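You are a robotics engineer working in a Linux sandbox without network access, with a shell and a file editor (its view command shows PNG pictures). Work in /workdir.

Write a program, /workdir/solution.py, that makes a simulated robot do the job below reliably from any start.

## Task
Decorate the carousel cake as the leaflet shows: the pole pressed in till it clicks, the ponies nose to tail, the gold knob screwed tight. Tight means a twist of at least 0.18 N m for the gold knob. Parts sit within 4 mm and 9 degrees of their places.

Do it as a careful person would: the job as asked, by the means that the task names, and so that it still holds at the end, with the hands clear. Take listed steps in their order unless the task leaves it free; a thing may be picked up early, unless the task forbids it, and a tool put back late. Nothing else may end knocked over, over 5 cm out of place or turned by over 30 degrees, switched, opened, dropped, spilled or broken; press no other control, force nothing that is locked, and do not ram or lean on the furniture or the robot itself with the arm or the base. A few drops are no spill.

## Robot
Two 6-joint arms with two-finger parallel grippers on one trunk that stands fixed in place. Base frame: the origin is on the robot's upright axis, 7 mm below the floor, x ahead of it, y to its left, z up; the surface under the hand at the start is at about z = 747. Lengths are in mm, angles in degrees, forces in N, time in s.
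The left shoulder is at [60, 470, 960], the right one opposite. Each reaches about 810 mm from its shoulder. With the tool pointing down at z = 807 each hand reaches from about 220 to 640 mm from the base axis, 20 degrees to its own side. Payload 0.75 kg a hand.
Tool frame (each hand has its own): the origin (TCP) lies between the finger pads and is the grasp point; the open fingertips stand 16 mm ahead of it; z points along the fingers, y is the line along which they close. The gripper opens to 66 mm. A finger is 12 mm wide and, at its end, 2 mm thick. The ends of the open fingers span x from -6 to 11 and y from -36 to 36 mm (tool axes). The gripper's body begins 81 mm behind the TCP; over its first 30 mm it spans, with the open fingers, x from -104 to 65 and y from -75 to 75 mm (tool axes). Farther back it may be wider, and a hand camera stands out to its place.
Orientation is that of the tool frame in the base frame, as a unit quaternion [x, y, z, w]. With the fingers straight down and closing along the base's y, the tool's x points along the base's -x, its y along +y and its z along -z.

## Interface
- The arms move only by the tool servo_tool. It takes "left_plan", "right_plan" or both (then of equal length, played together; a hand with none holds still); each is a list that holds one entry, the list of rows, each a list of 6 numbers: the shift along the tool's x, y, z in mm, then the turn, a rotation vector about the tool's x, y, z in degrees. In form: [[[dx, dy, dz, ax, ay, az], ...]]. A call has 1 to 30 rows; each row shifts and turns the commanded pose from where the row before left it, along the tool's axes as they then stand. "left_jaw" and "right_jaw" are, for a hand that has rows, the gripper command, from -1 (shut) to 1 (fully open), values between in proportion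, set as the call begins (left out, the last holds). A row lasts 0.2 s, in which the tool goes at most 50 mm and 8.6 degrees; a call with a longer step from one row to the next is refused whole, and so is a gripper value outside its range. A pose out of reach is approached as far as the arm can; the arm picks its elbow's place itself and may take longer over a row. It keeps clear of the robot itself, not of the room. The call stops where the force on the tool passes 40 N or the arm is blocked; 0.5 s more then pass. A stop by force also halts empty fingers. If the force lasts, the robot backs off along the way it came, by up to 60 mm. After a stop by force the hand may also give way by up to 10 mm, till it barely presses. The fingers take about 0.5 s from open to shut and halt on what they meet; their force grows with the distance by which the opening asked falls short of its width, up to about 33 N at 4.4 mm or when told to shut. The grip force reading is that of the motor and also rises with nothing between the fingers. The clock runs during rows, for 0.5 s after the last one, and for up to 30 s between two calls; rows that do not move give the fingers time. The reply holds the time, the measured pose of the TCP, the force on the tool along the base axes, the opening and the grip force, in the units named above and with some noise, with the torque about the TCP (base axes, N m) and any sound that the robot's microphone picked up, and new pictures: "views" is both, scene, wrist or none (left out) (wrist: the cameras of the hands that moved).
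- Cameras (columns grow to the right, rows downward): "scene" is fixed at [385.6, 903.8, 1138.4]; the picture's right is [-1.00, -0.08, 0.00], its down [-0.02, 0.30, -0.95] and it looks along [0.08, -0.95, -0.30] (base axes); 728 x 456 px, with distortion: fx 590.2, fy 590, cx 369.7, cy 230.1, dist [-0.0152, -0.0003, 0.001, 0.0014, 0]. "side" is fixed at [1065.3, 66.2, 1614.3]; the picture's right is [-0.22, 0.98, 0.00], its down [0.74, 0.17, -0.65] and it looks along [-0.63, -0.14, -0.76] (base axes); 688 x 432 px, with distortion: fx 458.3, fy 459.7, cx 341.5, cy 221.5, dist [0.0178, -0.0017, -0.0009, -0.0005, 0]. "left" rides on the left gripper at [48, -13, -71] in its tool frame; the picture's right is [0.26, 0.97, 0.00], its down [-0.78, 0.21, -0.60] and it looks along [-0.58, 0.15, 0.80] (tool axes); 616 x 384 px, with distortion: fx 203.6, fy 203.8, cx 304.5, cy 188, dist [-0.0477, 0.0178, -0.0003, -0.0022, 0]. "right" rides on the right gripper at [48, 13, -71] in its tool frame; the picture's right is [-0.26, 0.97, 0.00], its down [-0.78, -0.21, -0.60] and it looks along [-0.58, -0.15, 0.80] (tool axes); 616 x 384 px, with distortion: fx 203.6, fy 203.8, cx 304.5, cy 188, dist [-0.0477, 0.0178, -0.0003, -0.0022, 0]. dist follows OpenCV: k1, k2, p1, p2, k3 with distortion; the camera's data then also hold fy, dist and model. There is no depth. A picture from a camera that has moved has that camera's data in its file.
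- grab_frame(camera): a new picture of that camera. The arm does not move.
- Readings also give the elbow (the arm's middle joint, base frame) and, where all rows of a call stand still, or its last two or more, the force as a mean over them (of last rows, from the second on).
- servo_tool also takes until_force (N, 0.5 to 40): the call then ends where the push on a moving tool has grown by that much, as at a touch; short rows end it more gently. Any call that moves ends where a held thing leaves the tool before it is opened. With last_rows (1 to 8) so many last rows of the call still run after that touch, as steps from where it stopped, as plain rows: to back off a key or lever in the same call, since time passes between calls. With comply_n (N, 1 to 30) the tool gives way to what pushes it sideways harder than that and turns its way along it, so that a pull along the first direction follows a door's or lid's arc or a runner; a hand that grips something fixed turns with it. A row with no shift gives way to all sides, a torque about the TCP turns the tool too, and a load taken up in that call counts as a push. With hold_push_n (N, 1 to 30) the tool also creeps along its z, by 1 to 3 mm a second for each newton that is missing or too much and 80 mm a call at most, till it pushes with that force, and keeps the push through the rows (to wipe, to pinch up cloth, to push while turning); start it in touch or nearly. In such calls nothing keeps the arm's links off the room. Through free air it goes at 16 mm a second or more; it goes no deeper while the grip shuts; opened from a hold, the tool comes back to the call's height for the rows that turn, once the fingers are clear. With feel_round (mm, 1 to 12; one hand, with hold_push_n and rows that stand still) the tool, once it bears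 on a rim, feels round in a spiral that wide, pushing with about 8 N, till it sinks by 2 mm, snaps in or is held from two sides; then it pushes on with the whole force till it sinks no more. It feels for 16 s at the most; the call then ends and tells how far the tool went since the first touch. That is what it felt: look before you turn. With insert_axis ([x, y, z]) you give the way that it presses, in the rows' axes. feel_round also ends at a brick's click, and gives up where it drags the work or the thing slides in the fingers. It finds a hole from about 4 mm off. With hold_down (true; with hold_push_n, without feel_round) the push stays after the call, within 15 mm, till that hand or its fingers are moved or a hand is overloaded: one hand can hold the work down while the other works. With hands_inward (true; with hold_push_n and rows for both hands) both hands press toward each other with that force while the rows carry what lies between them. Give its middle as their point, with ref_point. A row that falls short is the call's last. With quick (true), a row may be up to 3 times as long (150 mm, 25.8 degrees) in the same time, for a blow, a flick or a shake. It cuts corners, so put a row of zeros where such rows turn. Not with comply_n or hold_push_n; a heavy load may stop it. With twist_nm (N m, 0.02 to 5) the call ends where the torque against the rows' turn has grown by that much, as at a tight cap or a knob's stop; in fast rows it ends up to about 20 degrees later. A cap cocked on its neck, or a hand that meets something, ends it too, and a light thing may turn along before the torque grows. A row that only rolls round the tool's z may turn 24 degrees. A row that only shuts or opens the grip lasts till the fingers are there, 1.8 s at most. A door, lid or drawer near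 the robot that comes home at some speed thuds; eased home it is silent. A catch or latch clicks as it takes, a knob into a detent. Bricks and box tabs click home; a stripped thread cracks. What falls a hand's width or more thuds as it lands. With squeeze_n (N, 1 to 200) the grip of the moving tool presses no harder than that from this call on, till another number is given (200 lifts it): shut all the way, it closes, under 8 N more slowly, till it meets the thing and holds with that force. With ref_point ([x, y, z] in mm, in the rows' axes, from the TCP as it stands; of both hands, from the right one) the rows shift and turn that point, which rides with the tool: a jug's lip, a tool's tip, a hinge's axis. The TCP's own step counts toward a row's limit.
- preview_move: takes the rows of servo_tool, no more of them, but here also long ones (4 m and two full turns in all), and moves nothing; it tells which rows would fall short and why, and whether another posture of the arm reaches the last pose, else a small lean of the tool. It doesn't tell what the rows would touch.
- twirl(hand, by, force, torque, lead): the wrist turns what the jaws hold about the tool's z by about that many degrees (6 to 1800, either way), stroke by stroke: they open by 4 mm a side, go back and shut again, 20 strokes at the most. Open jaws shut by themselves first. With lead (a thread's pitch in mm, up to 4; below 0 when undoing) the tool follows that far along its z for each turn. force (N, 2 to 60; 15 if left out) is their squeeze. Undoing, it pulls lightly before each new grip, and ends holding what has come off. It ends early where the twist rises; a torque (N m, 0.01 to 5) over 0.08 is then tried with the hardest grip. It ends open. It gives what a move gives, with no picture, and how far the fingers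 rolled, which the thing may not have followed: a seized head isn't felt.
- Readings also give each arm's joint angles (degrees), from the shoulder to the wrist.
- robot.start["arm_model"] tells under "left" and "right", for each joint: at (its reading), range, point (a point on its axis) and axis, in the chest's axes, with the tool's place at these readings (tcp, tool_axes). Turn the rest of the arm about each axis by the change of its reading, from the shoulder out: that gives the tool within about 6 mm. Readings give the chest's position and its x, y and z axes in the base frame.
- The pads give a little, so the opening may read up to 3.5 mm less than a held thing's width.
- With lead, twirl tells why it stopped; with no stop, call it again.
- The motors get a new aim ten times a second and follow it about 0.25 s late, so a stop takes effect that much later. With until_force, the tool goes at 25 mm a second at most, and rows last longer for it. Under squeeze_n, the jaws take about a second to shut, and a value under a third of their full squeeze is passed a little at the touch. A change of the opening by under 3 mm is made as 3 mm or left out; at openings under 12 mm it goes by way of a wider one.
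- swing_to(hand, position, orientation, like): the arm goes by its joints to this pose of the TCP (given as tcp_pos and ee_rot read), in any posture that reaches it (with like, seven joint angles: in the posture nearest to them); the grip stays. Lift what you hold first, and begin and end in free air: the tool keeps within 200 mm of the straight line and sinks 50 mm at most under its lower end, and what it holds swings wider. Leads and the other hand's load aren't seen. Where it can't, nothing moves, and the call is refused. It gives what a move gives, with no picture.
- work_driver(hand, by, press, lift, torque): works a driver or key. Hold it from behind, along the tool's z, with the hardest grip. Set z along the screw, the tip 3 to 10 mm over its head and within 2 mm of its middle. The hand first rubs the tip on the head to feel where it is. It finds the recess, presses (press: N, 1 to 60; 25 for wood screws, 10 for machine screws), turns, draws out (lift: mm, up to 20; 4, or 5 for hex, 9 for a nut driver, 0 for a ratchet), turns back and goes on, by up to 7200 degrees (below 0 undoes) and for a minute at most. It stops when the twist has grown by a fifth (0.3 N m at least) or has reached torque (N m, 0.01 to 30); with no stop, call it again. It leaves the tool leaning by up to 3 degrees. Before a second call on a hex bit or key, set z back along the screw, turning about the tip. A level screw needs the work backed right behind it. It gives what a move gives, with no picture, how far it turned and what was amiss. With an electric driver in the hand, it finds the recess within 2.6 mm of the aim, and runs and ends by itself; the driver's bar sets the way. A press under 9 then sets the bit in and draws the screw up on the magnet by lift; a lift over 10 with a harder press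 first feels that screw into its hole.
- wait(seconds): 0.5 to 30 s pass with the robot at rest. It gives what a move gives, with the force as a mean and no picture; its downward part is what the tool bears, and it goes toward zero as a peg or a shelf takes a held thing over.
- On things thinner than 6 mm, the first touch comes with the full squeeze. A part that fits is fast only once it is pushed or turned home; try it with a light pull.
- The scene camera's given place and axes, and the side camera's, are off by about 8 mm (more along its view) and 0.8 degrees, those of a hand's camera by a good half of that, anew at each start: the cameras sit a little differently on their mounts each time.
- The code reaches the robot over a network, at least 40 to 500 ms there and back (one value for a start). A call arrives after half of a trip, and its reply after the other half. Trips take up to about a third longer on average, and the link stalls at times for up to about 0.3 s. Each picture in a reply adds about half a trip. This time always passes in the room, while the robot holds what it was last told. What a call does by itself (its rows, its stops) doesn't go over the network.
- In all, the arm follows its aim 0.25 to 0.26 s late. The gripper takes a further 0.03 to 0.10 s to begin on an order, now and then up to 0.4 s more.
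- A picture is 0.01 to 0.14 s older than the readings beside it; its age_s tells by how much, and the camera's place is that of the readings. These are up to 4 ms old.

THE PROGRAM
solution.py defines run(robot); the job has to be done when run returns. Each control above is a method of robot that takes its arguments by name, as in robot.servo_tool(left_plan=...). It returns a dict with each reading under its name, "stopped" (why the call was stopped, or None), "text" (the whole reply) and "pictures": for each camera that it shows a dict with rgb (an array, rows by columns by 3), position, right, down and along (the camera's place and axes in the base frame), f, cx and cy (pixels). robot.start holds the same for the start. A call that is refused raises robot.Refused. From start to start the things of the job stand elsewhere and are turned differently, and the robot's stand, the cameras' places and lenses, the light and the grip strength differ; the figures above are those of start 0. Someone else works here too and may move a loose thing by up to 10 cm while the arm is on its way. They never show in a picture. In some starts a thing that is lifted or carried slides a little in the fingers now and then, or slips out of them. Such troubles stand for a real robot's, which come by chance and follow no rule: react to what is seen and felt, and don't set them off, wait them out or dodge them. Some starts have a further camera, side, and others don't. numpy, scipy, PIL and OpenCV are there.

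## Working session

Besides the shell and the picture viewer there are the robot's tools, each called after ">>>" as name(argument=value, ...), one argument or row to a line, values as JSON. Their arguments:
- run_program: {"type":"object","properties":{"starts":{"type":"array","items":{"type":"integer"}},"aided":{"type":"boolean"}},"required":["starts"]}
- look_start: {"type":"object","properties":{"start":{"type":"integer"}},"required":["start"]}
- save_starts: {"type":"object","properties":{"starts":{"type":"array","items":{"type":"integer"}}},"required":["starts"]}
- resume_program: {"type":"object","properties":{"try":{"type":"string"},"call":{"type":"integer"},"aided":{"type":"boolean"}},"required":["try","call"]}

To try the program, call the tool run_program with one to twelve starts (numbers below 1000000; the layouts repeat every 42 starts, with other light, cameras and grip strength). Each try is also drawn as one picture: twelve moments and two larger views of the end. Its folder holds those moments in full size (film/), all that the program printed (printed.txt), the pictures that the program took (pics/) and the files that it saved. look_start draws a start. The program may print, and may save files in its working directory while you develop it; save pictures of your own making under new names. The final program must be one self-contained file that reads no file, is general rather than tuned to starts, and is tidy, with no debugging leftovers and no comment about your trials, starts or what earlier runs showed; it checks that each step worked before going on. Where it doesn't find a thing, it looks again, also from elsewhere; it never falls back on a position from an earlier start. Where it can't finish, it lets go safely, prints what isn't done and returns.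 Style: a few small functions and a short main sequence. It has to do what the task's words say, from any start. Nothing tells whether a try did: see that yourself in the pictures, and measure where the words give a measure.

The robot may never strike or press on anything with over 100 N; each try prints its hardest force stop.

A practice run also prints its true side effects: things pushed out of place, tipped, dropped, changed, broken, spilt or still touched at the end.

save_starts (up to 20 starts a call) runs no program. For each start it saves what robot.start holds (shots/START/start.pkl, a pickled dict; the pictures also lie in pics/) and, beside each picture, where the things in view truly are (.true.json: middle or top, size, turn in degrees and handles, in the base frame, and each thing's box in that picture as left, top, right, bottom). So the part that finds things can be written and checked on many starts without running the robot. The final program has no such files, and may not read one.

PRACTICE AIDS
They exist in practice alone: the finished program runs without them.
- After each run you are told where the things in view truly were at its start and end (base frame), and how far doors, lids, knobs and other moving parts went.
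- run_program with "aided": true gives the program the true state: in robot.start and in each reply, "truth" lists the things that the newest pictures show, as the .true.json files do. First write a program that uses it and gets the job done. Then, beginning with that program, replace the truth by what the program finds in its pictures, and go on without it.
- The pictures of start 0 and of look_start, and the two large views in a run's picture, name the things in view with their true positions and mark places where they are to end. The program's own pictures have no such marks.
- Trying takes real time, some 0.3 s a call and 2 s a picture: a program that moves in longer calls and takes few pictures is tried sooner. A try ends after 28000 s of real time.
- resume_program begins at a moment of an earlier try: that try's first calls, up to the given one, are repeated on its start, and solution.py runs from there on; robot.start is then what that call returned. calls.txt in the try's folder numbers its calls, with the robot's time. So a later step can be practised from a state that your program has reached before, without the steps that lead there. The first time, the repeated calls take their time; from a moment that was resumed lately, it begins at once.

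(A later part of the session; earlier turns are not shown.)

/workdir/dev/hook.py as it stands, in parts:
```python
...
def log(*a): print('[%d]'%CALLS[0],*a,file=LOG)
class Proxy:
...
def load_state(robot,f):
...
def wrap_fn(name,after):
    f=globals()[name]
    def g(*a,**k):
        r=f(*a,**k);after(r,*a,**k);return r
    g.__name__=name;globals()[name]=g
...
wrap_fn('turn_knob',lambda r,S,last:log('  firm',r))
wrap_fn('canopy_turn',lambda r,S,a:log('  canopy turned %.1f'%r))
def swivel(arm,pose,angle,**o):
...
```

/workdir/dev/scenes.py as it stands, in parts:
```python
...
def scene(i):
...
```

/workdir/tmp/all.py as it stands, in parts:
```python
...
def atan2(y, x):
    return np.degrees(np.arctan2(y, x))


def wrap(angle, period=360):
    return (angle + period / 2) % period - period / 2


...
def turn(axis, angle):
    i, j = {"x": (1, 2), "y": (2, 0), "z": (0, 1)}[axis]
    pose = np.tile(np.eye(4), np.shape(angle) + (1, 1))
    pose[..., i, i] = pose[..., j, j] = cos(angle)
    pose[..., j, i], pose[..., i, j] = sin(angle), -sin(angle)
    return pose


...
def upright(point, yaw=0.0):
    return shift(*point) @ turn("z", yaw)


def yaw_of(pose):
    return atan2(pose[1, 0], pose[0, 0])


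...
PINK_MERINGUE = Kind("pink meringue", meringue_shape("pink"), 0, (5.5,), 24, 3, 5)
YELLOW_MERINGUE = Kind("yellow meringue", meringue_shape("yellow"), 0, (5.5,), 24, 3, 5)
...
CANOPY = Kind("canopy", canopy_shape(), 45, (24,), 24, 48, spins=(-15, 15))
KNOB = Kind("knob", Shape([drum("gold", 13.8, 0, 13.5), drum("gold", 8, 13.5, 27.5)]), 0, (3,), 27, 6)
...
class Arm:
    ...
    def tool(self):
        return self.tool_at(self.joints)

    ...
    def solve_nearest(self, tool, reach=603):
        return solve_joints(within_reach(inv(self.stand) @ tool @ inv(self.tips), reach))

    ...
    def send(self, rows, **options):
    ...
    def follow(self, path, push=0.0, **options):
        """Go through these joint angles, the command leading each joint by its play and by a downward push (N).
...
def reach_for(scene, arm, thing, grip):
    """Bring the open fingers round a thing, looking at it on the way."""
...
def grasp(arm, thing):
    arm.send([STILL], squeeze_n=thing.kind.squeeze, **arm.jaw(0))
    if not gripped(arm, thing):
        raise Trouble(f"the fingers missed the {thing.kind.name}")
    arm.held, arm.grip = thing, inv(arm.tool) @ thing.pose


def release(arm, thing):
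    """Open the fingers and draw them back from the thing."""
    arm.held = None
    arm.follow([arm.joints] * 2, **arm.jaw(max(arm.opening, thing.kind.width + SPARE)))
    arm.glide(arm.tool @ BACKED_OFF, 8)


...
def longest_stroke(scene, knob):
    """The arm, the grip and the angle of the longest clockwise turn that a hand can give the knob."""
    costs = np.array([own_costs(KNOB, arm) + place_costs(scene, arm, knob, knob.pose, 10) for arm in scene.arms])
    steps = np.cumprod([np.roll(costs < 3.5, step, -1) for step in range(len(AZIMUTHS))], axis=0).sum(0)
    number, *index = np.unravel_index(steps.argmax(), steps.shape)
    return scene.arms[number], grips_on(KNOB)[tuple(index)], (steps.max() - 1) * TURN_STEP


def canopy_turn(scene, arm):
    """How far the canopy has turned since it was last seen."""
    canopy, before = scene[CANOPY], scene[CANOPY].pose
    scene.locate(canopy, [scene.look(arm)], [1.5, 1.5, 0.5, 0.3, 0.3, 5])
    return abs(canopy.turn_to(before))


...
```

```bash
cd /workdir && ls tmp | head -80; ls data pics start0 start0/pics; cat dev/ed.py; cat dev/judge.py; cat lg; cat build.sh
```

```text
1.txt
2.txt
a.png
all.py
b.png
ed1.py
m0.pkl
m1.pkl
m10.pkl
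m11.pkl
m2.pkl
m3.pkl
m4.pkl
m5.pkl
m6.pkl
m7.pkl
m8.pkl
m9.pkl
o1
o2
scene0.png
scene1.png
side0.png
side1.png
solution_035.py
src_034
src_old
t.py
z.py
data:
cal_0.npy
cal_1.npy
cal_10.npy
cal_11.npy
cal_2.npy
cal_3.npy
cal_4.npy
cal_5.npy
cal_6.npy
cal_7.npy
cal_8.npy
cal_9.npy
scene_0.pkl
scene_1.pkl
scene_10.pkl
scene_11.pkl
scene_2.pkl
scene_3.pkl
scene_4.pkl
scene_5.pkl
scene_6.pkl
scene_7.pkl
scene_8.pkl
scene_9.pkl
survey_0.pkl
survey_1.pkl
survey_10.pkl
survey_11.pkl
survey_2.pkl
survey_3.pkl
survey_4.pkl
survey_5.pkl
survey_6.pkl
survey_7.pkl
survey_8.pkl
survey_9.pkl

pics:

start0:
pics

start0/pics:
000_left.json
000_left.png
000_right.json
000_right.png
000_scene.json
000_scene.png
000_side.json
000_side.png
def sub(p,a,b):
    import glob;p=glob.glob('/workdir/'+p)[0];s=open(p).read();assert s.count(a)==1,(p,a,s.count(a));open(p,'w').write(s.replace(a,b))
import pickle,sys,glob,numpy as np
w=lambda a,p=360:(a+p/2)%p-p/2
for run in sorted(glob.glob('runs/'+sys.argv[1])):
    T=pickle.load(open(run+'/truth_end.pkl','rb'));g=lambda n:[t for t in T if n in t['name']]
    if not g('deck'): print(run,'no deck');continue
    d=g('deck')[0];c=g('cake')[0];s=f"{run[5:]} deck {w(d['yaw']-c['yaw'],60):.0f}/{d['tilt']} "
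    for n in('canopy','flag'):
        for t in g(n): s+=f"{n} {w(t['yaw']-(c['yaw'] if n=='canopy' else w(c['yaw'],90)-90),45 if n=='canopy' else 360):.0f}/{t['tilt']} z{t['centre'][2]-c['centre'][2]:.0f} "
    s+='| ponies(yaw/tilt fwd,out)'
    for t in g('pony'):
        r=np.subtract(t['centre'],d['centre']);a=np.degrees(np.arctan2(r[1],r[0]));k=a-w(a-d['yaw'],60)
        s+=f" {w(t['yaw']-k-90):.0f}/{t['tilt']}({np.hypot(*r[:2])*np.sin(np.radians(a-k)):.0f},{np.hypot(*r[:2])-54:.0f})"
    s+=' | mer'
    for t in g('meringue'):
        r=np.subtract(t['centre'],c['centre']);a=np.degrees(np.arctan2(r[1],r[0]));k=np.radians(a-w(a-c['yaw']-22.5,45))
        s+=f" {np.hypot(r[0]-122.4*np.cos(k),r[1]-122.4*np.sin(k)):.0f}/{t['tilt']}"
    print(s)
#!/bin/bash
# lg RUN [from] [to] [grep -v pattern]
awk -F'[][]' -v a=${2:-0} -v b=${3:-99999} '$2>=a && $2<=b' /workdir/runs/$1/log.txt | grep -Ev "locate .* 20 seen [0-9.]+  d |STATE|${4:-FOUND}" | sed -E 's/ +/ /g; s/\[ /[/g; s/ \]/]/g; s/([0-9]\.[0-9])[0-9]+([] ])/\1\2/g' | cut -c1-150
#!/bin/bash
# build.sh [extra files]: solution.py = src/*.py + extras
cd /workdir; cat $(LC_ALL=C ls src/*.py) "$@" > solution.py; python -m py_compile solution.py && wc -l solution.py
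```

View /workdir/start0/pics/000_side.png

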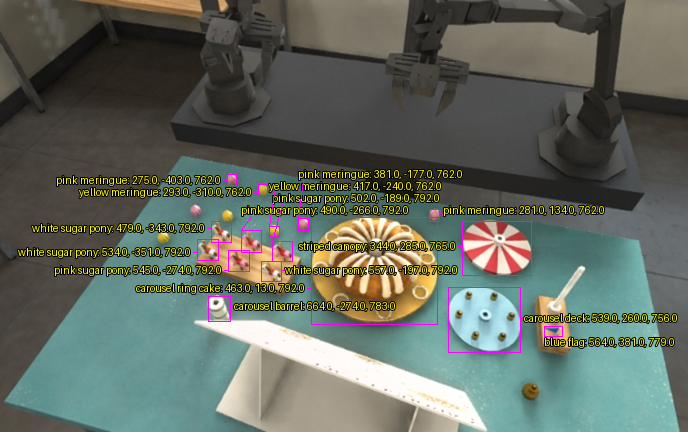

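```bash
cd /workdir && ls -la tmp/*.png; ls dev; cat tmp/z.py | head -40; ls runs | tr '\n' ' '; df -h . | tail -1
```

```text
-rw-r--r-- 1 agent agent  174967 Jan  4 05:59 tmp/a.png
-rw-r--r-- 1 agent agent 2012164 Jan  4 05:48 tmp/b.png
-rw-r--r-- 1 agent agent 2600864 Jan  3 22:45 tmp/scene0.png
-rw-r--r-- 1 agent agent 2705871 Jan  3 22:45 tmp/scene1.png
-rw-r--r-- 1 agent agent 2427643 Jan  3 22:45 tmp/side0.png
-rw-r--r-- 1 agent agent 2316909 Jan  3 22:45 tmp/side1.png
__pycache__
c1.py
c2.py
c3.py
c4.py
c5.py
cal.py
cal2.py
dims.py
dims2.py
dims3.py
e1.py
e10.py
e2.py
e3.py
e4.py
e5.py
e6.py
e7.py
e8.py
e9.py
ed.py
f1.py
fit1.py
flute.py
hook.py
jsim.py
jtune.py
judge.py
kin.py
leaf.py
lib.py
observer.py
p1.py
p2.py
p3.py
p4.py
plot.py
rect.py
replay.py
scenes.py
sfm.py
show.py
stiff.py
strokes.py
sub.py
t1.py
t2.py
t3.py
top.py
import cv2,sys,numpy as np
P=[]
for a in sys.argv[1:]:
    f,x,y,h=a.split(',');x,y,h=int(x),int(y),int(h)
    import glob;im=cv2.imread(glob.glob('/workdir/runs/'+f)[0]);P.append(cv2.resize(im[y-h:y+h,x-h:x+h],(500,500),interpolation=cv2.INTER_CUBIC))
cv2.imwrite('/workdir/tmp/a.png',np.hstack(P))
003_start2 004_start2 005_start2 006_start0 007_start0 008_start0 009_start0 010_start0 010_start1 010_start2 010_start3 011_start10 011_start11 011_start4 011_start5 011_start6 011_start7 011_start8 011_start9 012_start7 013_start7 014_start7 015_start7 016_start7 017_start7 018_start7 019_start7 020_start7 021_start7 022_start7 023_start7 024_start7 025_start7 026_start7 027_start7 028_start7 029_start7 030_start7 031_start7 032_start7 033_start12 033_start13 033_start14 034_start12 034_start13 034_start14 034_start15 034_start16 034_start17 035_start12 035_start14 035_start17 035_start18 035_start19 035_start20 035_start21 035_start22 036_start21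 037_start21 038_start21 039_start21 /dev/vda        252G  6.3G   75G   8% /
```

View /workdir/tmp/a.png

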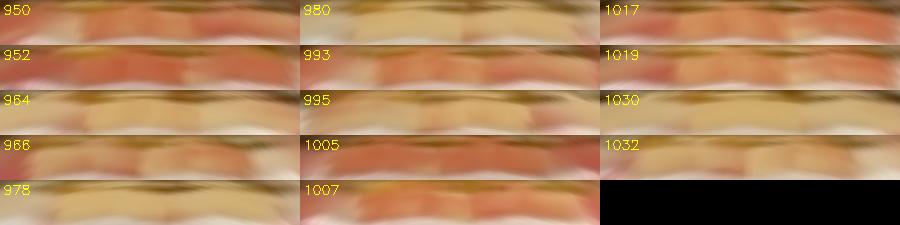

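View /workdir/tmp/b.png

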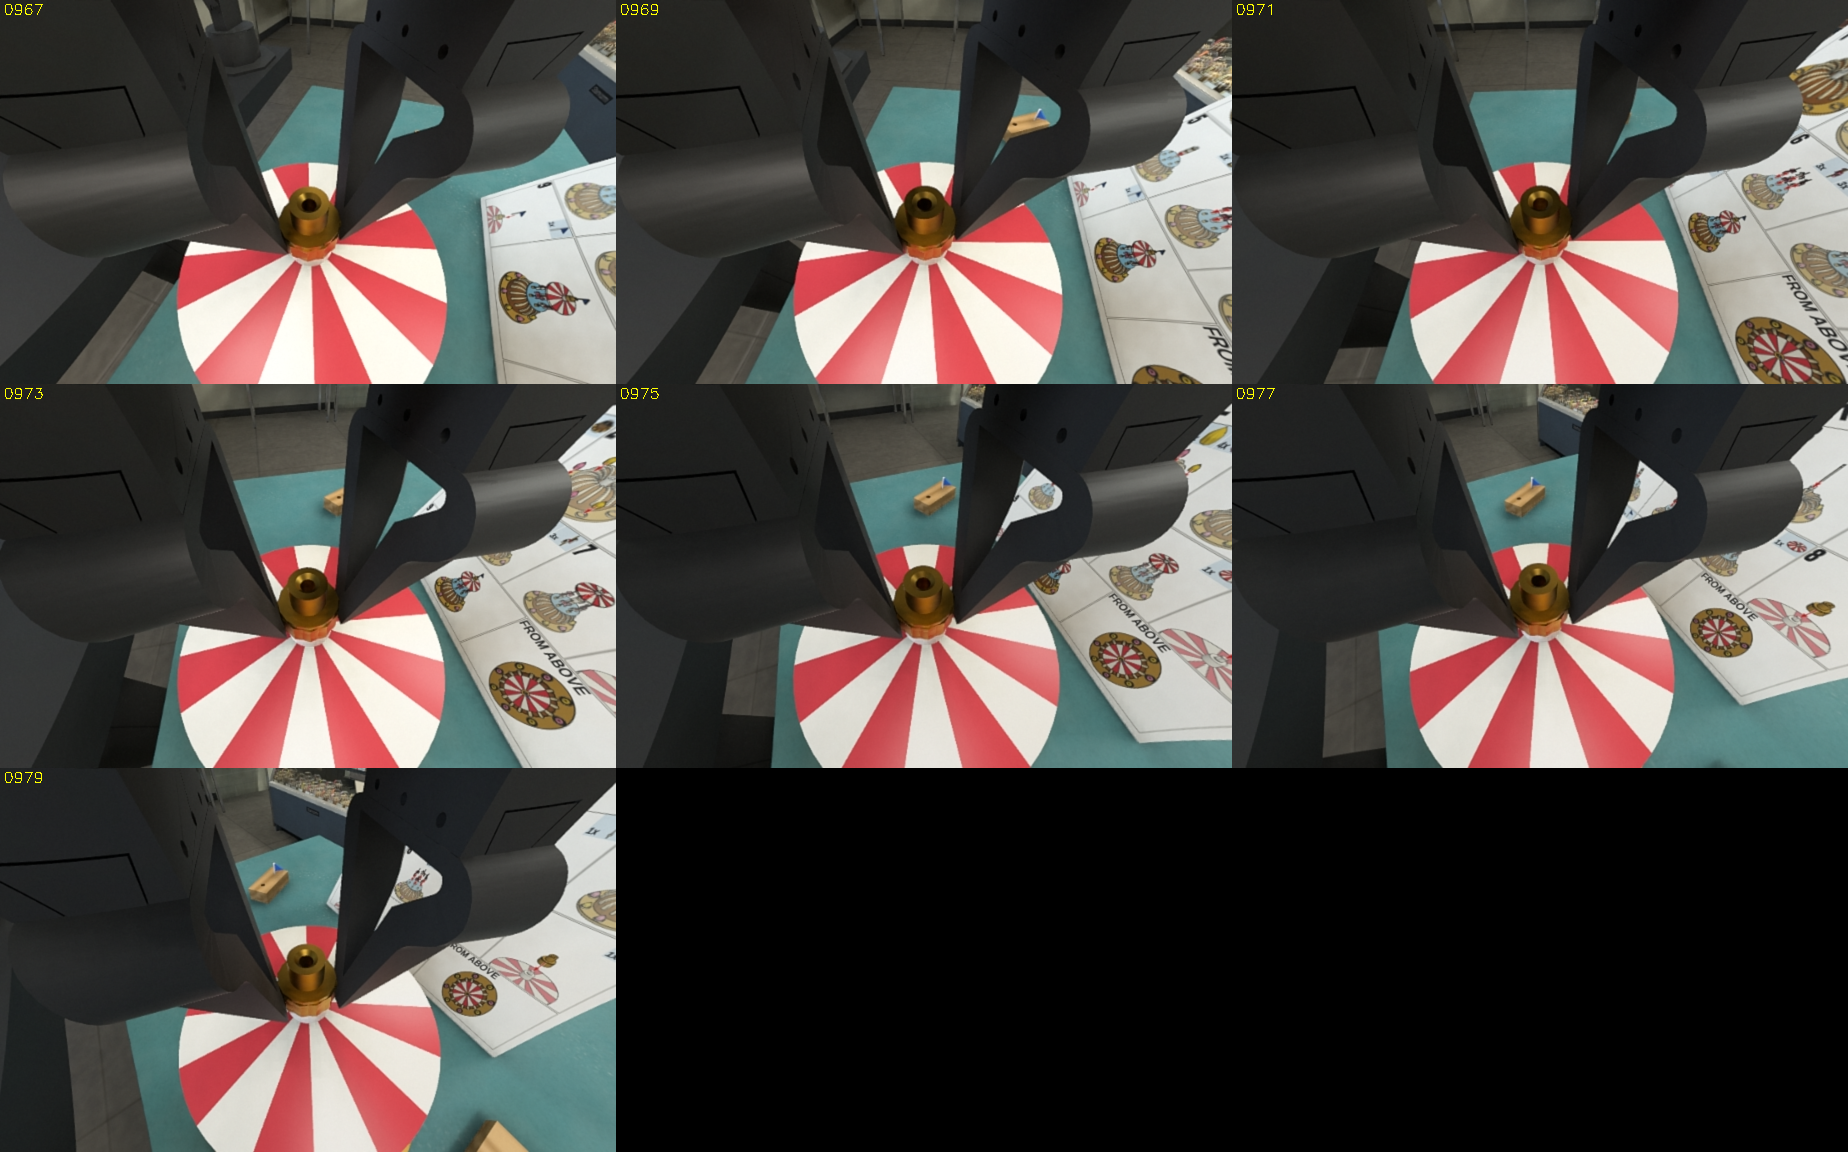

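```bash
cd /workdir && cat dev/leaf.py; cat dev/replay.py; cat dev/flute.py; cat dev/show.py
```

```text
import sys;sys.path.insert(0,'.')
from dev.replay import *
def crop(run,x0,y0,x1,y1,k=1):
    S=state(run,200);P=S[LEAFLET].pose
    u,t=np.meshgrid(211-np.arange(x0,x1,1/k)/2.6,308-np.arange(y0,y1,1/k)/2.6);pts=apply(P,np.dstack([t*.5,u,t*.866]));C=[]
    for f in sorted(glob.glob(run+'/view/*.png')):
        n=int(f[-8:-4]);v=view(run,n);px=v.project(pts[::8,::8]).astype(np.float32)
        J=np.stack([np.gradient(px,axis=0),np.gradient(px,axis=1)],-1);res=np.linalg.svd(J,compute_uv=False)[...,1].mean()
        St=state(run,max(n,60));m=v.uncovered(v.blockers[::2]+St.bodies(St[LEAFLET],St.ground));g=cv2.blur(v.rgb.min(-1),(31,31))>70
        C.append((res*cv2.remap(m*g,px,None,cv2.INTER_NEAREST).mean()**6,n))
    v=view(run,max(C)[1]);im=cv2.remap(v.rgb[...,::-1],v.project(pts).astype(np.float32),None,cv2.INTER_CUBIC);cv2.putText(im,run[-7:],(3,14),0,.5,(0,0,255));return im
if __name__=='__main__':
    R=[rundir(r) for r in sys.argv[1:]]
    sheet([crop(r,*b) for b in((740,540,1010,790),(285,75,555,325)) for r in R],len(R),'tmp/a.png')
import sys,os;sys.path.insert(0,'/workdir')
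from dev.lib import *
import dev.lib as L
KINDS={k.name:k for k in vars(L).values() if isinstance(k,Kind)}
def rundir(r): return glob.glob(f'/workdir/runs/{r}')[0]
def view(run,n):
    f,c,lens,pose,B,o1,o2,side=pickle.load(open(f'{run}/view/{n:04d}.pkl','rb'));rgb=np.ascontiguousarray(cv2.imread(f'{run}/view/{n:04d}.png')[::-1,::-1,::-1])
    return View(dict(rgb=rgb,f=f[0],fy=f[1],cx=c[0]+.5,cy=c[1]+.5,dist=lens),pose,zip([hand_shape(round(o1)),FOREARM_SHAPE,hand_shape(round(o2),side),FOREARM_SHAPE],B))
src=open('/workdir/dev/hook.py').read();exec(src[src.index('def overlay'):src.index('def _locate')])
class R_: pass
r_=R_();r_.start=pickle.load(open('/workdir/shots/0/start.pkl','rb'))
def state(run,n):
    f=max((f for f in glob.glob(run+'/state_*.pkl') if int(f.split('_')[-1][:-4])<=n),key=lambda f:int(f.split('_')[-1][:-4]));D=pickle.load(open(f,'rb'))
    S=Scene([Arm(r_,'left',1),Arm(r_,'right',-1)]);S.table=D['table'];vars(S).update(D['extra']);T=S.things=[Thing(KINDS[n],p) for n,p,_ in D['things']];S.ground=T[0]
    for t,(_,_,b),d,h in zip(T,D['things'],D['done'],D.get('height',[t.place[2] for t in T])): t.base=None if b is None else T[b];t.done=d;t.height=h
    for a,x in zip(S.arms,D['arms']): a.faults,a.tips,a.command,a.mount,h,a.grip=x;a.reading=a.command
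    return S
def at_fit(run,n,k=0):
    S=state(run,n);snap,i,V,spread,frame,S.table=pickle.load(open(sorted(glob.glob(f'{run}/fit/{n:04d}_????.pkl'))[k],'rb'))
    for t,(_,p) in zip(S.things,snap): t.pose=p
    return S,S.things[i],[view(run,v) for v in V],spread,frame
import sys;sys.path.insert(0,'.')
from dev.replay import *
def tops(r,lo,hi):
    run=rundir(r);P=[];T=''
    for l in open(run+'/log.txt'):
        if 'swivel' in l: T=l.split()[-2]
        if 'locate canopy' in l: import re;C=np.array(re.search(r'at \[(.*?)\]',l).group(1).split(),float);cy=l.split()[-1]
        if 'canopy turned' not in l: continue
        n=int(l[1:l.index(']')])
        if not lo<=n<=hi: continue
        v=view(run,n);K=fit_shape(KNOB.shape,upright(C+[0,0,35.5]),[.7,.7,.3,0,0,0],[v],[(CANOPY.shape,upright(C,float(cy)))],740)[0];e=apply(inv(K),v.pose[:3,3]);a0=atan2(e[1],e[0])
        a,z=np.meshgrid(a0+np.arange(-45,45,.3),np.arange(16,-2,-.4));im=v.sample(v.project(apply(K,np.dstack([13.5*cos(a),13.5*sin(a),z]))))[...,::-1]
        g=np.log(im[2:16].sum(-1)).mean(0);g=g-np.polyval(np.polyfit(a[0]-a0,g,3),a[0]-a0);c=(g*np.hanning(len(g))*np.exp(12j*np.radians(a[0]))).mean()
        print(n,'cam %.0f canopy %s flute %.0f (%.0f) T %s h %.2f'%(a0,cy,np.degrees(np.angle(c))/12%30,abs(c)*1e3,T,K[2,3]-C[2]))
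        im=np.uint8(255*(im/255)**.7);cv2.putText(im,f'{n}',(3,14),0,.45,(0,255,255));P.append(im)
    return P
P=sum((tops(r,int(a),int(b)) for r,a,b in zip(*[iter(sys.argv[1:])]*3)),[])
h=(len(P)+2)//3;P+=[0*P[0]]*(3*h-len(P));cv2.imwrite('tmp/a.png',np.hstack([np.vstack(P[i*h:i*h+h]) for i in range(3)]))
import sys,glob,cv2,numpy as np;sys.path.insert(0,'/workdir')
from dev.plot import sheet
run,what=glob.glob(f'/workdir/runs/{sys.argv[1]}')[0],sys.argv[2];R=[[int(x) for x in a.split('-')] for a in sys.argv[3:]]
F=[f for f in sorted(glob.glob(f'{run}/{what}/*.[jp][pn]g')) if any(r[0]<=int(f.split('/')[-1][:4])<=r[-1] for r in R)];P=[]
for f in F:
    im=cv2.imread(f)
    if what=='view': cv2.putText(im,f[-8:-4],(3,14),0,.5,(0,255,255))
    P.append(im)
print(len(P));sheet(P[:24 if what=='fit' else 9],min(len(P),6 if what=='fit' else 3),'/workdir/tmp/a.png')
```

```bash
cd /workdir && for r in runs/035*; do echo $r $(grep -c 'REPLY.*torque' $r/log.txt) $(grep -E 'swivel|canopy turned|firm' $r/log.txt | grep -B6 -A4 -m1 'firm True' | sed -E 's/\[[0-9]+\] +//; s/canopy turned/c/; s/swivel//' | tr '\n' ';'); done; python dev/judge.py '03[5-9]*21' | cut -c1-190; for r in 036 037 038; do cat runs/${r}_start21/printed.txt | head -20 | cut -c1-220; done
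```

```text
runs/035_start12 0 firm False;c 0.1; -14 of -14 T 0.19 26.4;c 0.2; -14 of -14 T 0.2 26.2;c 3.1;firm True;c 0.2; -23 of -24 T 0.3 25.8;c 12.2;firm True;
runs/035_start14 0 -14 of -14 T 0.15 24.9;c 0.0; -14 of -14 T 0.14 24.9;c 0.2; -14 of -14 T 0.17 24.9;c 1.7;firm True;c 0.0; -24 of -24 T 0.16 26.6;c 13.4;firm True;
runs/035_start17 0 -14 of -14 T 0.22 25.5;c 0.9;firm False;c 0.2; -14 of -14 T 0.08 26.0;c 5.8;firm True;c 0.2; -23 of -24 T 0.25 26.4;c 8.6;firm True;
runs/035_start18 0 -14 of -14 T 0.13 25.1;c 0.0; -14 of -14 T 0.12 25.1;c 0.1; -14 of -14 T 0.15 25.1;c 2.1;firm True;c 0.1; -24 of -24 T 0.25 25.6;c 14.6;firm True;
runs/035_start19 0 -14 of -14 T 0.12 26.3;c 0.0; -14 of -14 T 0.18 26.3;c 0.6; -14 of -14 T 0.18 25.9;c 3.6;firm True;c 0.2; -24 of -24 T 0.17 25.6;c 15.1;firm True;
runs/035_start20 0 -14 of -14 T 0.15 25.5;c 0.1; -14 of -14 T 0.14 25.5;c 0.4; -14 of -14 T 0.11 25.5;c 2.1;firm True;c 0.3; -23 of -24 T 0.3 25.5;c 16.9;firm True;
runs/035_start21 0 -14 of -14 T 0.16 25.2;c 0.0; -14 of -14 T 0.19 25.2;c 0.1; -14 of -14 T 0.18 25.2;c 1.8;firm True;c 0.0; -24 of -24 T 0.19 25.5;c 8.2;firm True;
runs/035_start22 0 -14 of -14 T 0.17 25.8;c 0.0; -13 of -14 T 0.16 25.8;c 0.8; -14 of -14 T 0.2 25.8;c 2.4;firm True;c 0.0; -23 of -24 T 0.19 26.5;c 16.0;firm True;
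035_start21 deck 15/0 canopy -10/0 z164 flag 17/8 z221 | ponies(yaw/tilt fwd,out) -1/8(5,-3) 3/8(5,3) 3/8(6,3) -1/8(5,2) -2/8(-3,-2) 4/8(1,-5) | mer 0/0 1/0 1/0 0/0 0/0
Traceback (most recent call last):
  File "solution.py", line 1658, in run
    reach_for(scene,arm,knob,grip);pose=knob.pose=upright(knob.place);grasp(arm,knob);canopy_turn(scene,arm);tot=0;thr=0.04
                                                                      ~~~~~^^^^^^^^^^
  File "solution.py", line 1619, in g
    r=f(*a,**k);after(r,*a,**k);return r
  File "solution.py", line 1221, in grasp
    raise Trouble(f"the fingers missed the {thing.kind.name}")
<run_path>.Trouble: the fingers missed the knob
940 thr 0.04 tot 7 T -0.18 canopy 1.7 stopped in row 3 (right hand): the torque grew by the amount asked; the commanded pose is now the measured one 
942 thr 0.08 tot 18 T 0.23 canopy 4.9 None 
944 thr 0.08 tot 28 T 0.17 canopy 5.9 None 
946 thr 0.08 tot 39 T 0.18 canopy 7.8 None 
948 thr 0.08 tot 40 T -0.15 canopy 0.4 stopped in row 3 (right hand): the torque grew by the amount asked; the commanded pose is now the measured one 
950 thr 0.12 tot 41 T -0.15 canopy 1.2 stopped in row 3 (right hand): the torque grew by the amount asked; the commanded pose is now the measured one 
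952 thr 0.16 tot 46 T -0.21 canopy 2.9 stopped in row 4 (right hand): the torque grew by the amount asked; the commanded pose is now the measured one 
954 thr 0.20 tot 51 T -0.19 canopy 2.5 stopped in row 3 (right hand): the torque grew by the amount asked; the commanded pose is now the measured one 
956 thr 0.24 tot 55 T -0.17 canopy 2.2 stopped in row 4 (right hand): the torque grew by the amount asked; the commanded pose is now the measured one 
958 thr 0.28 tot 59 T -0.17 canopy 1.7 stopped in row 3 (right hand): the torque grew by the amount asked; the commanded pose is now the measured one 
960 thr 0.32 tot 65 T -0.19 canopy 2.8 stopped in row 4 (right hand): the torque grew by the amount asked; the commanded pose is now the measured one 
962 thr 0.36 tot 72 T -0.17 canopy 4.3 stopped in row 4 (right hand): the torque grew by the amount asked; the commanded pose is now the measured one 
964 thr 0.40 tot 79 T -0.16 canopy 4.5 stopped in row 4 (right hand): the torque grew by the amount asked; the commanded pose is now the measured one 
966 thr 0.44 tot 90 T 0.24 canopy 7.9 None 
968 thr 0.44 tot 100 T 0.28 canopy 7.5 None 
970 thr 0.44 tot 109 T 0.42 canopy 9.0 None 
972 thr 0.44 tot 118 T 0.4 canopy 4.8 None 
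974 thr 0.44 tot 127 T 0.36 canopy 4.6 None 
976 thr 0.44 tot 135 T 0.23 canopy 4.8 None 
978 thr 0.44 tot 143 T 0.21 canopy 1.6 None 

944:grip T0.02 c8; 946:30 T0.25 c8; 948:30 T0.27 c8; 950:8 T0.18 c1; 952:8 T0.3 c1; 954:8 T0.35 c3; 956:8 T0.41 c5; 958:open T-0.03 c0; 
967:grip T0.12 c0; 969:-5 T-0.21 c4; 971:-5 T-0.25 c4; 973:-5 T-0.22 c5; Traceback (most recent call last):
  File "<frozen runpy>", line 203, in _run_module_as_main
  File "<frozen runpy>", line 88, in _run_code
  File "solution.py", line 1669, in run
    for i in range(9): go(-5)
                       ~~^^^^
  File "solution.py", line 1663, in go
    swivel(arm,S['p'],-a,push=1.5);S['p']=S['p']@turn('z',-a);return rep(a)
    ~~~~~~^^^^^^^^^^^^^^^^^^^^^^^^
  File "solution.py", line 1648, in swivel
    p=arm.tool@arm.grip;_SW(arm,pose,angle,**o);log('  swivel %.0f of %.0f'%(yaw_of(inv(p)@arm.tool@arm.grip),angle),'T',arm.reply[arm.name+'_wrist_torque'][2],arm.opening)
                        ~~~^^^^^^^^^^^^^^^^^^^^
  File "solution.py", line 1235, in swivel
    arm.follow([arm.solve_nearest(tool) for tool in pose @ turn("z", angles) @ inv(arm.grip)], **options)
    ~~~~~~~~~~^^^^^^^^^^^^^^^^^^^^^^^^^^^^^^^^^^^^^^^^^^^^^^^^^^^^^^^^^^^^^^^^^^^^^^^^^^^^^^^^^^^^^^^^^^^
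  File "solution.py", line 663, in followTraceback (most recent call last):
  File "/workdir/dev/judge.py", line 4, in <module>
    T=pickle.load(open(run+'/truth_end.pkl','rb'));g=lambda n:[t for t in T if n in t['name']]
                  ~~~~^^^^^^^^^^^^^^^^^^^^^^^^^^^
FileNotFoundError: [Errno 2] No such file or directory: 'runs/036_start21/truth_end.pkl'
```

```bash
cd /workdir && for r in runs/035*; do echo $r; awk '/PLAN knob/{p=1} /DONE knob/{p=0; print} p' $r/log.txt | grep -E "push|TROUBLE|moved|DONE" | sed -E 's/ +/ /g; s/\[ /[/g; s/ \]/]/g; s/([0-9]\.[0-9])[0-9]+([] ])/\1\2/g; s/glide ..push.: //; s/open.*//' | tail -7 | tr '\n' ' '; echo; done
```

```text
runs/035_start12
[785] 1.5} err [0.2 -1.3 4.2] F [0.8, -1.3, 3.4]  [786] 2.5} err [0.4 -1.4 4.0] F [-2.4, 2.0, 4.5]  [787] TROUBLE the knob does not go into its place [799] 0.5} err [-0.8 -0.7 -0.3] F [4.7, -2.5, 3.1]  [865] 0.5} err [-0.0 -1.3 0.5] F [1.0, -1.7, 4.5]  [868] moved knob [0.2 -0.8 1.7 -0.3 0.1 -0.0] [868] DONE knob [-0.7 0.0 -0.1 -0.1 0.4 -120.] 
runs/035_start14
[697] 0.5} err [1.3 0.1 4.6] F [2.2, -2.5, 4.2]  [698] 1.5} err [0.9 0.5 3.1] F [-2.5, 3.4, 1.8]  [699] 2.5} err [0.0 0.8 1.9] F [-0.1, 0.7, 3.2]  [702] moved knob [0.7 0.0 0.0 0.1 -0.3 0.0] [702] DONE knob [0.8 0.0 -0.1 0.1 -0.3 -7.5] 
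runs/035_start17
[718] 0.5} err [0.0 -0.3 0.0] F [6.9, -9.2, 2.1]  [721] moved knob [0.3 1.5 1.0 -0.4 -0.7 -0.0] [721] DONE knob [1.4 -0.8 0.8 -1.0 -0.0 -112.5] 
runs/035_start18
[652] 0.5} err [0.6 -0.7 -0.1] F [9.2, -13.8, 5.7]  [655] moved knob [-0.0 1.4 -0.4 0.1 -0.3 0.1] [655] DONE knob [-1.2 0.3 -0.4 0.5 -0.2 82.5] 
runs/035_start19
[678] 0.5} err [1.0 0.2 2.2] F [2.0, -3.9, 1.6]  [679] 1.5} err [0.3 0.0 0.0] F [1.3, -1.4, 3.4]  [682] moved knob [0.1 -0.5 -0.2 -0.4 0.0 -0.0] [682] DONE knob [0.5 0.2 -0.2 -0.2 -0.5 135.] 
runs/035_start20
[799] 0.5} err [0.1 0.3 1.5] F [1.5, -1.3, 4.8]  [800] 1.5} err [-0.3 0.3 0.3] F [-0.7, 2.6, 1.5]  [803] moved knob [0.9 -0.4 -0.4 -0.8 -0.3 0.] [803] DONE knob [0.3 0.6 -0.6 -0.5 -0.8 74.9] 
runs/035_start21
[800] 0.5} err [0.2 0.5 0.1] F [3.3, -7.4, -0.7]  [803] moved knob [0.5 0.2 -0.1 -0.3 0.0 0.0] [803] DONE knob [-0.6 0.1 -0.3 -0.4 -0.2 90.] 
runs/035_start22
[798] 1.5} err [0.6 0.0 4.0] F [-0.2, -0.6, 2.8]  [799] 2.5} err [0.3 0.2 4.1] F [-4.7, 8.0, 1.8]  [809] 0.5} err [0.3 -0.6 3.9] F [-1.3, 0.5, 4.3]  [810] 1.5} err [0.6 -1.1 3.4] F [7.0, -10.0, 3.6]  [811] 2.5} err [0.5 -1.0 1.8] F [9.2, -12.3, 3.0]  [814] moved knob [-0.4 -0.8 1.6 -0.2 -1.2 -0.1] [814] DONE knob [1.3 0.0 -0.3 0.6 -0.7 67.5] 
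```

```bash
cd /workdir && for r in 036 038; do echo == $r; ./lg "${r}_start21" 0 99999 'settle|glide' | grep -v 'locate' | sed -E 's/canopy turned/c/; s/swivel//; s/REPLY servo_tool//' | cut -c1-130 | tr '\n' ' ' | cut -c1-2500; echo; done; cat runs/039_start21/printed.txt; tail -3 runs/038_start21/printed.txt | cut -c1-300; ls runs/036_start21 runs/039_start21
```

```text
== 036
[930] STROKE right lean 0 322.5 [931]  {'right hand out of reach, approached as far as the arm can': 'row 8 (row 8: the arm is stretched; short by 3.0 mm and 8.0  [962] TROUBLE the fingers missed the knob 

== 038
[930] STROKE right lean 0 322.5 [943] grasp opening 25.9 [944] c 8.3 [945]  -29 of -30 T 0.2 25.2 [946] c 7.8 [947]  -30 of -30 T 0.2 25.2 [948] c 7.9 [949]  -8 of -8 T 0.1 23.8 [950] c 0.6 [951]  -8 of -8 T 0.3 22.8 [952] c 0.9 [953]  -8 of -8 T 0.3 21.3 [954] c 2.8 [955]  -7 of -8 T 0.4 21.3 [956] c 5.1 [958] c 0.4 [966] grasp opening 26.2 [967] c 0.1 [968]  4 of 5 T -0.2 26.2 [969] c 3.6 [970]  5 of 5 T -0.2 26.2 [971] c 3.6 [972]  5 of 5 T -0.2 26.2 [973] c 4.9 [975]  {'stopped in row 5 (right hand)': 'the held thing left the tool; the commanded pose is now the measured one'} stopped in ro [975] TROUBLE the right arm stopped in row 5 (right hand): the held thing left the tool; the commanded pose is now the measured on 

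air reversed thr 0.04 went 19 T 0.15 ; thr 0.1 went 19 T 0.12 ; thr 0.2 went 19 T 0.11 ; 
air forward thr 0.04 went 20 T 0.14 ; thr 0.1 went 20 T 0.13 ; 
T0 0.18 thr 0.12 went 24 T 0.23 ; canopy 15.8
T0 0.2 thr 0.18 went 24 T 0.22 ; canopy 7.6
T0 0.14 thr 0.22 went 24 T 0.21 ; canopy 21.5
T0 0.15 thr 0.26 went 24 T 0.19 ; canopy 11.4
T0 0.22 thr 0.3 went 24 T 0.19 ; canopy 15.1
T0 0.27 thr 0.36 went 24 T 0.22 ; canopy 22.3
T0 0.19 thr 0.44 went 24 T 0.22 ; canopy 8.7  File "solution.py", line 650, in send
    raise Trouble(f"the {self.name} arm {self.reply['stopped']}")
<run_path>.Trouble: the right arm stopped in row 5 (right hand): the held thing left the tool; the commanded pose is now the measured one
runs/036_start21:
calls.txt
film
film.png
fit
log.txt
pics
printed.txt
solution.py
view

runs/039_start21:
calls.txt
film
film.png
fit
log.txt
pics
printed.txt
solution.py
view
```

```bash
cd /workdir && python - <<'E'
from dev.ed import sub
sub('src/j_*','(YELLOW_MERINGUE, PINK_MERINGUE)[ring % 2]','(PINK_MERINGUE, YELLOW_MERINGUE)[ring % 2]')
E
cat > dev/e11.py <<'E'

def run(robot):
    robot=Proxy(robot);scene=load_state(robot,'/workdir/runs/035_start21/state_942.pkl');CALLS[0]=930
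    for a in scene.arms: a.command=a.reading
    knob,canopy=scene[KNOB],scene[CANOPY];knob.pose=upright(knob.place);arm,grip,angle=longest_stroke(scene,knob);grip=turn('z',-60)@grip
    T=lambda:arm.reply[arm.name+'_wrist_torque'][2]
    def roll(a,step=2,**k):
        c=arm.command;arm.send([[0,0,0,0,0,step*np.sign(a)]]*int(abs(a)/step),**k)
        if not arm.reply['stopped']: arm.command=c+[0,0,0,0,0,a]
    def tr(): return ' '.join('%s %.0f'%(x['name'].split()[-1],x['yaw']) for x in TRUE[0] if x['name'].split()[-1] in('deck','cake','canopy'))
    still=0
    for a,step in [(24,4)]*2+[(24,8)]*4+[(24,12)]*3+[(24,24)]*2+[(-24,8)]*14:
        reach_for(scene,arm,knob,grip);p=knob.pose=upright(knob.place);grasp(arm,knob);c0=canopy_turn(scene,arm);o=arm.opening
        roll(a,step);print(a,step,'T',T(),'F',arm.reply[arm.name+'_force'][:2],o,arm.opening,'canopy %.0f+%.0f'%(c0,canopy_turn(scene,arm)),tr());release(arm,knob);knob.pose=p
E
./build.sh dev/hook.py dev/e11.py
```

```text
1666 solution.py
```

>>> resume_program(
  try="035_start21",
  call=929,
  aided=true,
)

```text
start 21: the program ran to its end; ended at 2311 s after 297 calls; force stops 0; side effects: none; picture: runs/040_start21/film.png
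truly, at the start (base frame, mm): carousel ring cake middle [448.0, -73.0, 791.0], turned -91.0 degrees; carousel deck middle [533.0, 174.0, 755.0], turned -93.0 degrees; carousel barrel middle [411.0, -545.0, 782.0], turned 78.0 degrees; white sugar pony middle [534.0, -279.0, 791.0], turned -94.0 degrees; pink sugar pony middle [473.0, -353.0, 791.0], turned -94.0 degrees; white sugar pony middle [524.0, -434.0, 791.0], turned -94.0 degrees; pink sugar pony middle [529.0, -356.0, 791.0], turned -94.0 degrees; white sugar pony middle [468.0, -431.0, 791.0], turned -94.0 degrees; pink sugar pony middle [478.0, -275.0, 791.0], turned -94.0 degrees; striped canopy middle [340.0, 193.0, 765.0], turned -88.0 degrees; blue flag middle [658.0, 336.0, 778.0], turned -65.0 degrees; pink meringue middle [296.0, -244.0, 761.0], turned -83.0 degrees; yellow meringue middle [384.0, -304.0, 761.0], turned -87.0 degrees; pink meringue middle [396.0, -398.0, 761.0], turned -137.0 degrees; yellow meringue middle [685.0, -274.0, 761.0], turned -164.0 degrees; pink meringue middle [333.0, -326.0, 761.0], turned -111.0 degrees
truly, at the end (base frame, mm): carousel ring cake middle [424.0, -71.0, 791.0], turned -91.0 degrees; carousel deck middle [424.0, -71.0, 857.0], turned -79.0 degrees; carousel barrel middle [424.0, -71.0, 901.0], turned 3.0 degrees; white sugar pony middle [388.0, -109.0, 892.0], turned -48.0 degrees; pink sugar pony middle [462.0, -32.0, 892.0], turned 138.0 degrees; white sugar pony middle [479.0, -85.0, 892.0], turned 76.0 degrees; pink sugar pony middle [440.0, -126.0, 892.0], turned -3.0 degrees; white sugar pony middle [417.0, -20.0, 892.0], turned -170.0 degrees; striped canopy middle [424.0, -71.0, 955.0], turned -148.0 degrees; blue flag middle [658.0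, 336.0, 778.0], turned -65.0 degrees; pink meringue middle [375.0, -184.0, 773.0], turned 57.0 degrees; yellow meringue middle [538.0, -25.0, 773.0], turned -24.0 degrees; pink meringue middle [472.0, 42.0, 773.0], turned -127.0 degrees; yellow meringue middle [379.0, 42.0, 773.0], turned 32.0 degrees; pink meringue middle [536.0, -120.0, 773.0], turned 121.0 degrees; yellow meringue middle [469.0, -185.0, 773.0], turned 28.0 degrees
24 4 T 0.33 F [-6.4, -8.1] 25.5 25.5 canopy 8+6 cake -89 deck -72 canopy -142
24 4 T 0.35 F [15.3, 16.5] 26.9 25.2 canopy 0+6 cake -89 deck -78 canopy -148
24 8 T 0.17 F [-15.0, -14.3] 26.9 25.5 canopy 0+3 cake -90 deck -81 canopy -151
24 8 T 0.18 F [-4.8, -6.2] 26.6 26.2 canopy 0+5 cake -90 deck -86 canopy -156
24 8 T 0.25 F [3.2, 3.5] 26.2 26.9 canopy 0+7 cake -90 deck -93 canopy -163
24 8 T 0.49 F [9.0, 8.8] 24.8 25.2 canopy 0+10 cake -90 deck -102 canopy -173
24 12 T 0.33 F [5.1, 6.2] 26.9 25.5 canopy 0+3 cake -91 deck -105 canopy -176
24 12 T 0.26 F [3.1, 1.7] 26.9 25.5 canopy 0+3 cake -91 deck -108 canopy -178
24 12 T 0.27 F [13.7, 14.2] 26.6 26.2 canopy 0+4 cake -91 deck -112 canopy 178
24 24 T 0.29 F [5.2, 5.5] 26.6 26.6 canopy 0+3 cake -91 deck -115 canopy 175
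24 24 T 0.29 F [1.0, 1.0] 26.2 26.6 canopy 0+2 cake -91 deck -117 canopy 172
-24 8 T -0.39 F [8.9, 11.8] 26.2 25.9 canopy 0+8 cake -91 deck -109 canopy -180
-24 8 T -0.2 F [8.6, 8.8] 26.6 24.8 canopy 0+6 cake -91 deck -104 canopy -174
-24 8 T -0.1 F [-3.5, -5.2] 26.9 25.5 canopy 0+5 cake -91 deck -99 canopy -169
-24 8 T -0.19 F [8.6, 9.5] 26.6 26.2 canopy 0+7 cake -91 deck -93 canopy -163
-24 8 T -0.28 F [13.8, 15.7] 26.2 26.2 canopy 0+8 cake -91 deck -85 canopy -155
-24 8 T -0.2 F [12.5, 14.5] 26.6 25.5 canopy 0+4 cake -91 deck -82 canopy -151
-24 8 T -0.17 F [-10.3, -10.8] 26.9 26.9 canopy 0+3 cake -91 deck -79 canopy -148
-24 8 T -0.13 F [-7.5, -6.5] 25.5 25.5 canopy 0+0 cake -91 deck -79 canopy -148
-24 8 T -0.21 F [10.0, 9.4] 26.9 26.9 canopy 0+0 cake -91 deck -79 canopy -148
-24 8 T -0.13 F [12.7, 14.0] 25.2 25.2 canopy 0+0 cake -91 deck -79 canopy -148
-24 8 T -0.15 F [3.4, 4.2] 26.9 26.9 canopy 0+0 cake -91 deck -79 canopy -148
-24 8 T -0.18 F [-11.6, -12.6] 25.2 25.2 canopy 0+0 cake -91 deck -79 canopy -148
-24 8 T -0.16 F [-0.5, -0.5] 26.9 26.9 canopy 0+0 cake -91 deck -79 canopy -148
-24 8 T -0.16 F [9.9, 9.1] 25.5 25.2 canopy 0+0 cake -91 deck -79 canopy -148
```

```bash
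cd /workdir && python dev/flute.py '040*' 930 1300 | awk '{printf "%s c%s f%s%s h%s | ", $1,$5,$7,$8,$NF; if(NR%2==0) print ""}'; python dev/flute.py '039*' 930 1300 | awk '{printf "%s c%s f%s%s h%s | ", $1,$5,$7,$8,$NF; if(NR%2==0) print ""}'
```

```text
936 c-23.3 f11(27) h35.28 | 938 c-29.6 f16(31) h35.45 | 
948 c-29.6 f17(58) h35.40 | 950 c-35.4 f10(48) h35.45 | 
961 c-35.4 f12(64) h35.33 | 963 c-38.5 f7(67) h35.53 | 
977 c-38.5 f9(66) h35.39 | 979 c-43.5 f3(43) h35.31 | 
987 c-43.6 f4(74) h35.37 | 989 c-50.4 f23(56) h35.32 | 
998 c-50.4 f25(42) h35.33 | 1000 c-60.2 f29(22) h35.36 | 
1009 c-60.4 f29(71) h35.40 | 1011 c-63.3 f25(24) h35.40 | 
1022 c-63.3 f26(60) h35.36 | 1024 c-65.9 f23(35) h35.38 | 
1033 c-65.9 f24(70) h35.34 | 1035 c-69.6 f19(34) h35.44 | 
1043 c-69.7 f21(69) h35.36 | 1045 c-73.0 f16(52) h35.50 | 
1055 c-73.0 f18(76) h35.34 | 1057 c-75.4 f13(51) h35.46 | 
1066 c-75.6 f15(66) h35.42 | 1068 c-67.4 f24(59) h35.41 | 
1078 c-67.2 f23(63) h35.33 | 1080 c-61.6 f1(64) h35.38 | 
1088 c-61.6 f29(68) h35.38 | 1090 c-56.9 f5(81) h35.36 | 
1099 c-56.9 f4(63) h35.41 | 1101 c-50.2 f12(80) h35.35 | 
1114 c-50.1 f11(50) h35.37 | 1116 c-42.2 f6(32) h35.35 | 
1124 c-42.3 f6(59) h35.43 | 1126 c-38.7 f16(86) h35.34 | 
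1136 c-38.6 f15(58) h35.41 | 1138 c-35.9 f14(47) h35.27 | 
1152 c-36.0 f11(62) h35.36 | 1154 c-35.9 f3(40) h35.35 | 
1165 c-35.9 f4(49) h35.42 | 1167 c-35.9 f26(52) h35.44 | 
1175 c-36.0 f23(37) h35.33 | 1177 c-36.0 f17(75) h35.33 | 
1185 c-35.9 f16(71) h35.52 | 1187 c-35.9 f12(45) h35.28 | 
1199 c-36.0 f9(62) h35.48 | 1201 c-35.9 f1(54) h35.41 | 
1210 c-36.0 f2(34) h35.40 | 1212 c-36.0 f24(69) h35.51 | 
1222 c-36.0 f23(35) h35.42 | 1224 c-36.0 f18(78) h35.50 | 
950 c-24.5 f9(25) h35.29 | 952 c-40.3 f10(17) h35.37 | 
964 c-41.5 f13(66) h35.46 | 966 c-49.1 f4(39) h35.30 | 
978 c-50.7 f4(59) h35.48 | 980 c-72.2 f10(55) h35.47 | 
993 c-73.1 f9(29) h35.39 | 995 c-84.5 f28(54) h35.34 | 
1005 c-85.8 f25(24) h35.34 | 1007 c-100.9 f10(18) h35.35 | 
1017 c-102.8 f8(50) h35.39 | 1019 c-125.1 f12(30) h35.42 | 
1030 c-126.4 f13(56) h35.52 | 1032 c-135.1 f3(37) h35.42 | 
```

```bash
cd /workdir && ls runs/040_start21/pics | head -5; ls runs/040_start21/pics | wc -l; cat runs/040_start21/pics/$(ls runs/040_start21/pics | grep json | tail -1) | cut -c1-300; grep -c heard runs/040_start21/log.txt; tail -3 runs/040_start21/calls.txt | cut -c1-200
```

```text
1002_right.json
1002_right.png
1004_right.json
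1004_right.png
1008_right.json
150
{"position": [458.8, -107.0, 1099.1], "right": [-0.7416, -0.6707, -0.014], "down": [-0.5244, 0.5664, 0.6358], "along": [-0.4185, 0.4788, -0.7718], "f": 203.6, "cx": 304.5, "cy": 188.0, "fy": 203.8, "dist": [-0.0477, 0.0178, -0.0003, -0.0022, 0], "model": "radial", "age_s": 0.09}
0
1224 2307.4 s grab_frame
1225 2309.2 s servo_tool
1226 2311.1 s servo_tool
```

```bash
cd /workdir && python - <<'E'
from dev.ed import sub
sub('dev/hook.py',"wrap_fn('canopy_turn',lambda r,S,a:log('  canopy turned %.1f'%r))","""def pony_errors():
    g=lambda n:[t for t in TRUE[0] if n in t['name']];E={}
    for d in g('deck'):
        for t in g('pony'):
            r=np.subtract(t['centre'],d['centre']);a=atan2(r[1],r[0]);k=a-wrap(a-d['yaw'],60);E[round((k-d['yaw'])/60)%6]='%.0f'%wrap(t['yaw']-k-90)
    return ','.join(E.get(k,'.') for k in range(6))
wrap_fn('canopy_turn',lambda r,S,a:log('  canopy turned %.1f'%r,pony_errors()))""")
E
cat > dev/e11.py <<'E'

def run(robot):
    robot=Proxy(robot);scene=load_state(robot,'/workdir/runs/035_start21/state_942.pkl');CALLS[0]=930
    for a in scene.arms: a.command=a.reading
    knob,canopy=scene[KNOB],scene[CANOPY];knob.pose=upright(knob.place);arm,grip,angle=longest_stroke(scene,knob)
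    T=lambda:arm.reply[arm.name+'_wrist_torque'][2]
    for a,step,thr in [(30,4,.2)]*5+[(30,7,.2)]*3+[(30,2.5,.2)]*3:
        reach_for(scene,arm,knob,grip);p=knob.pose=upright(knob.place);grasp(arm,knob);c0=canopy_turn(scene,arm);o=arm.opening;t0=T();e0=pony_errors()
        angles = np.linspace(0, -a, int(a / step) + 2)[1:]
        arm.follow([arm.solve_nearest(tool) for tool in p @ turn("z", angles) @ inv(arm.grip)], push=1.5,twist_nm=thr)
        print(step,'went %.0f'%yaw_of(inv(p)@arm.tool@arm.grip),'STOP'*bool(arm.reply['stopped']),'T',t0,T(),o,arm.opening,'canopy %.0f+%.0f'%(c0,canopy_turn(scene,arm)),e0,pony_errors());release(arm,knob);knob.pose=p
E
./build.sh dev/hook.py dev/e11.py
```

```text
1669 solution.py
```

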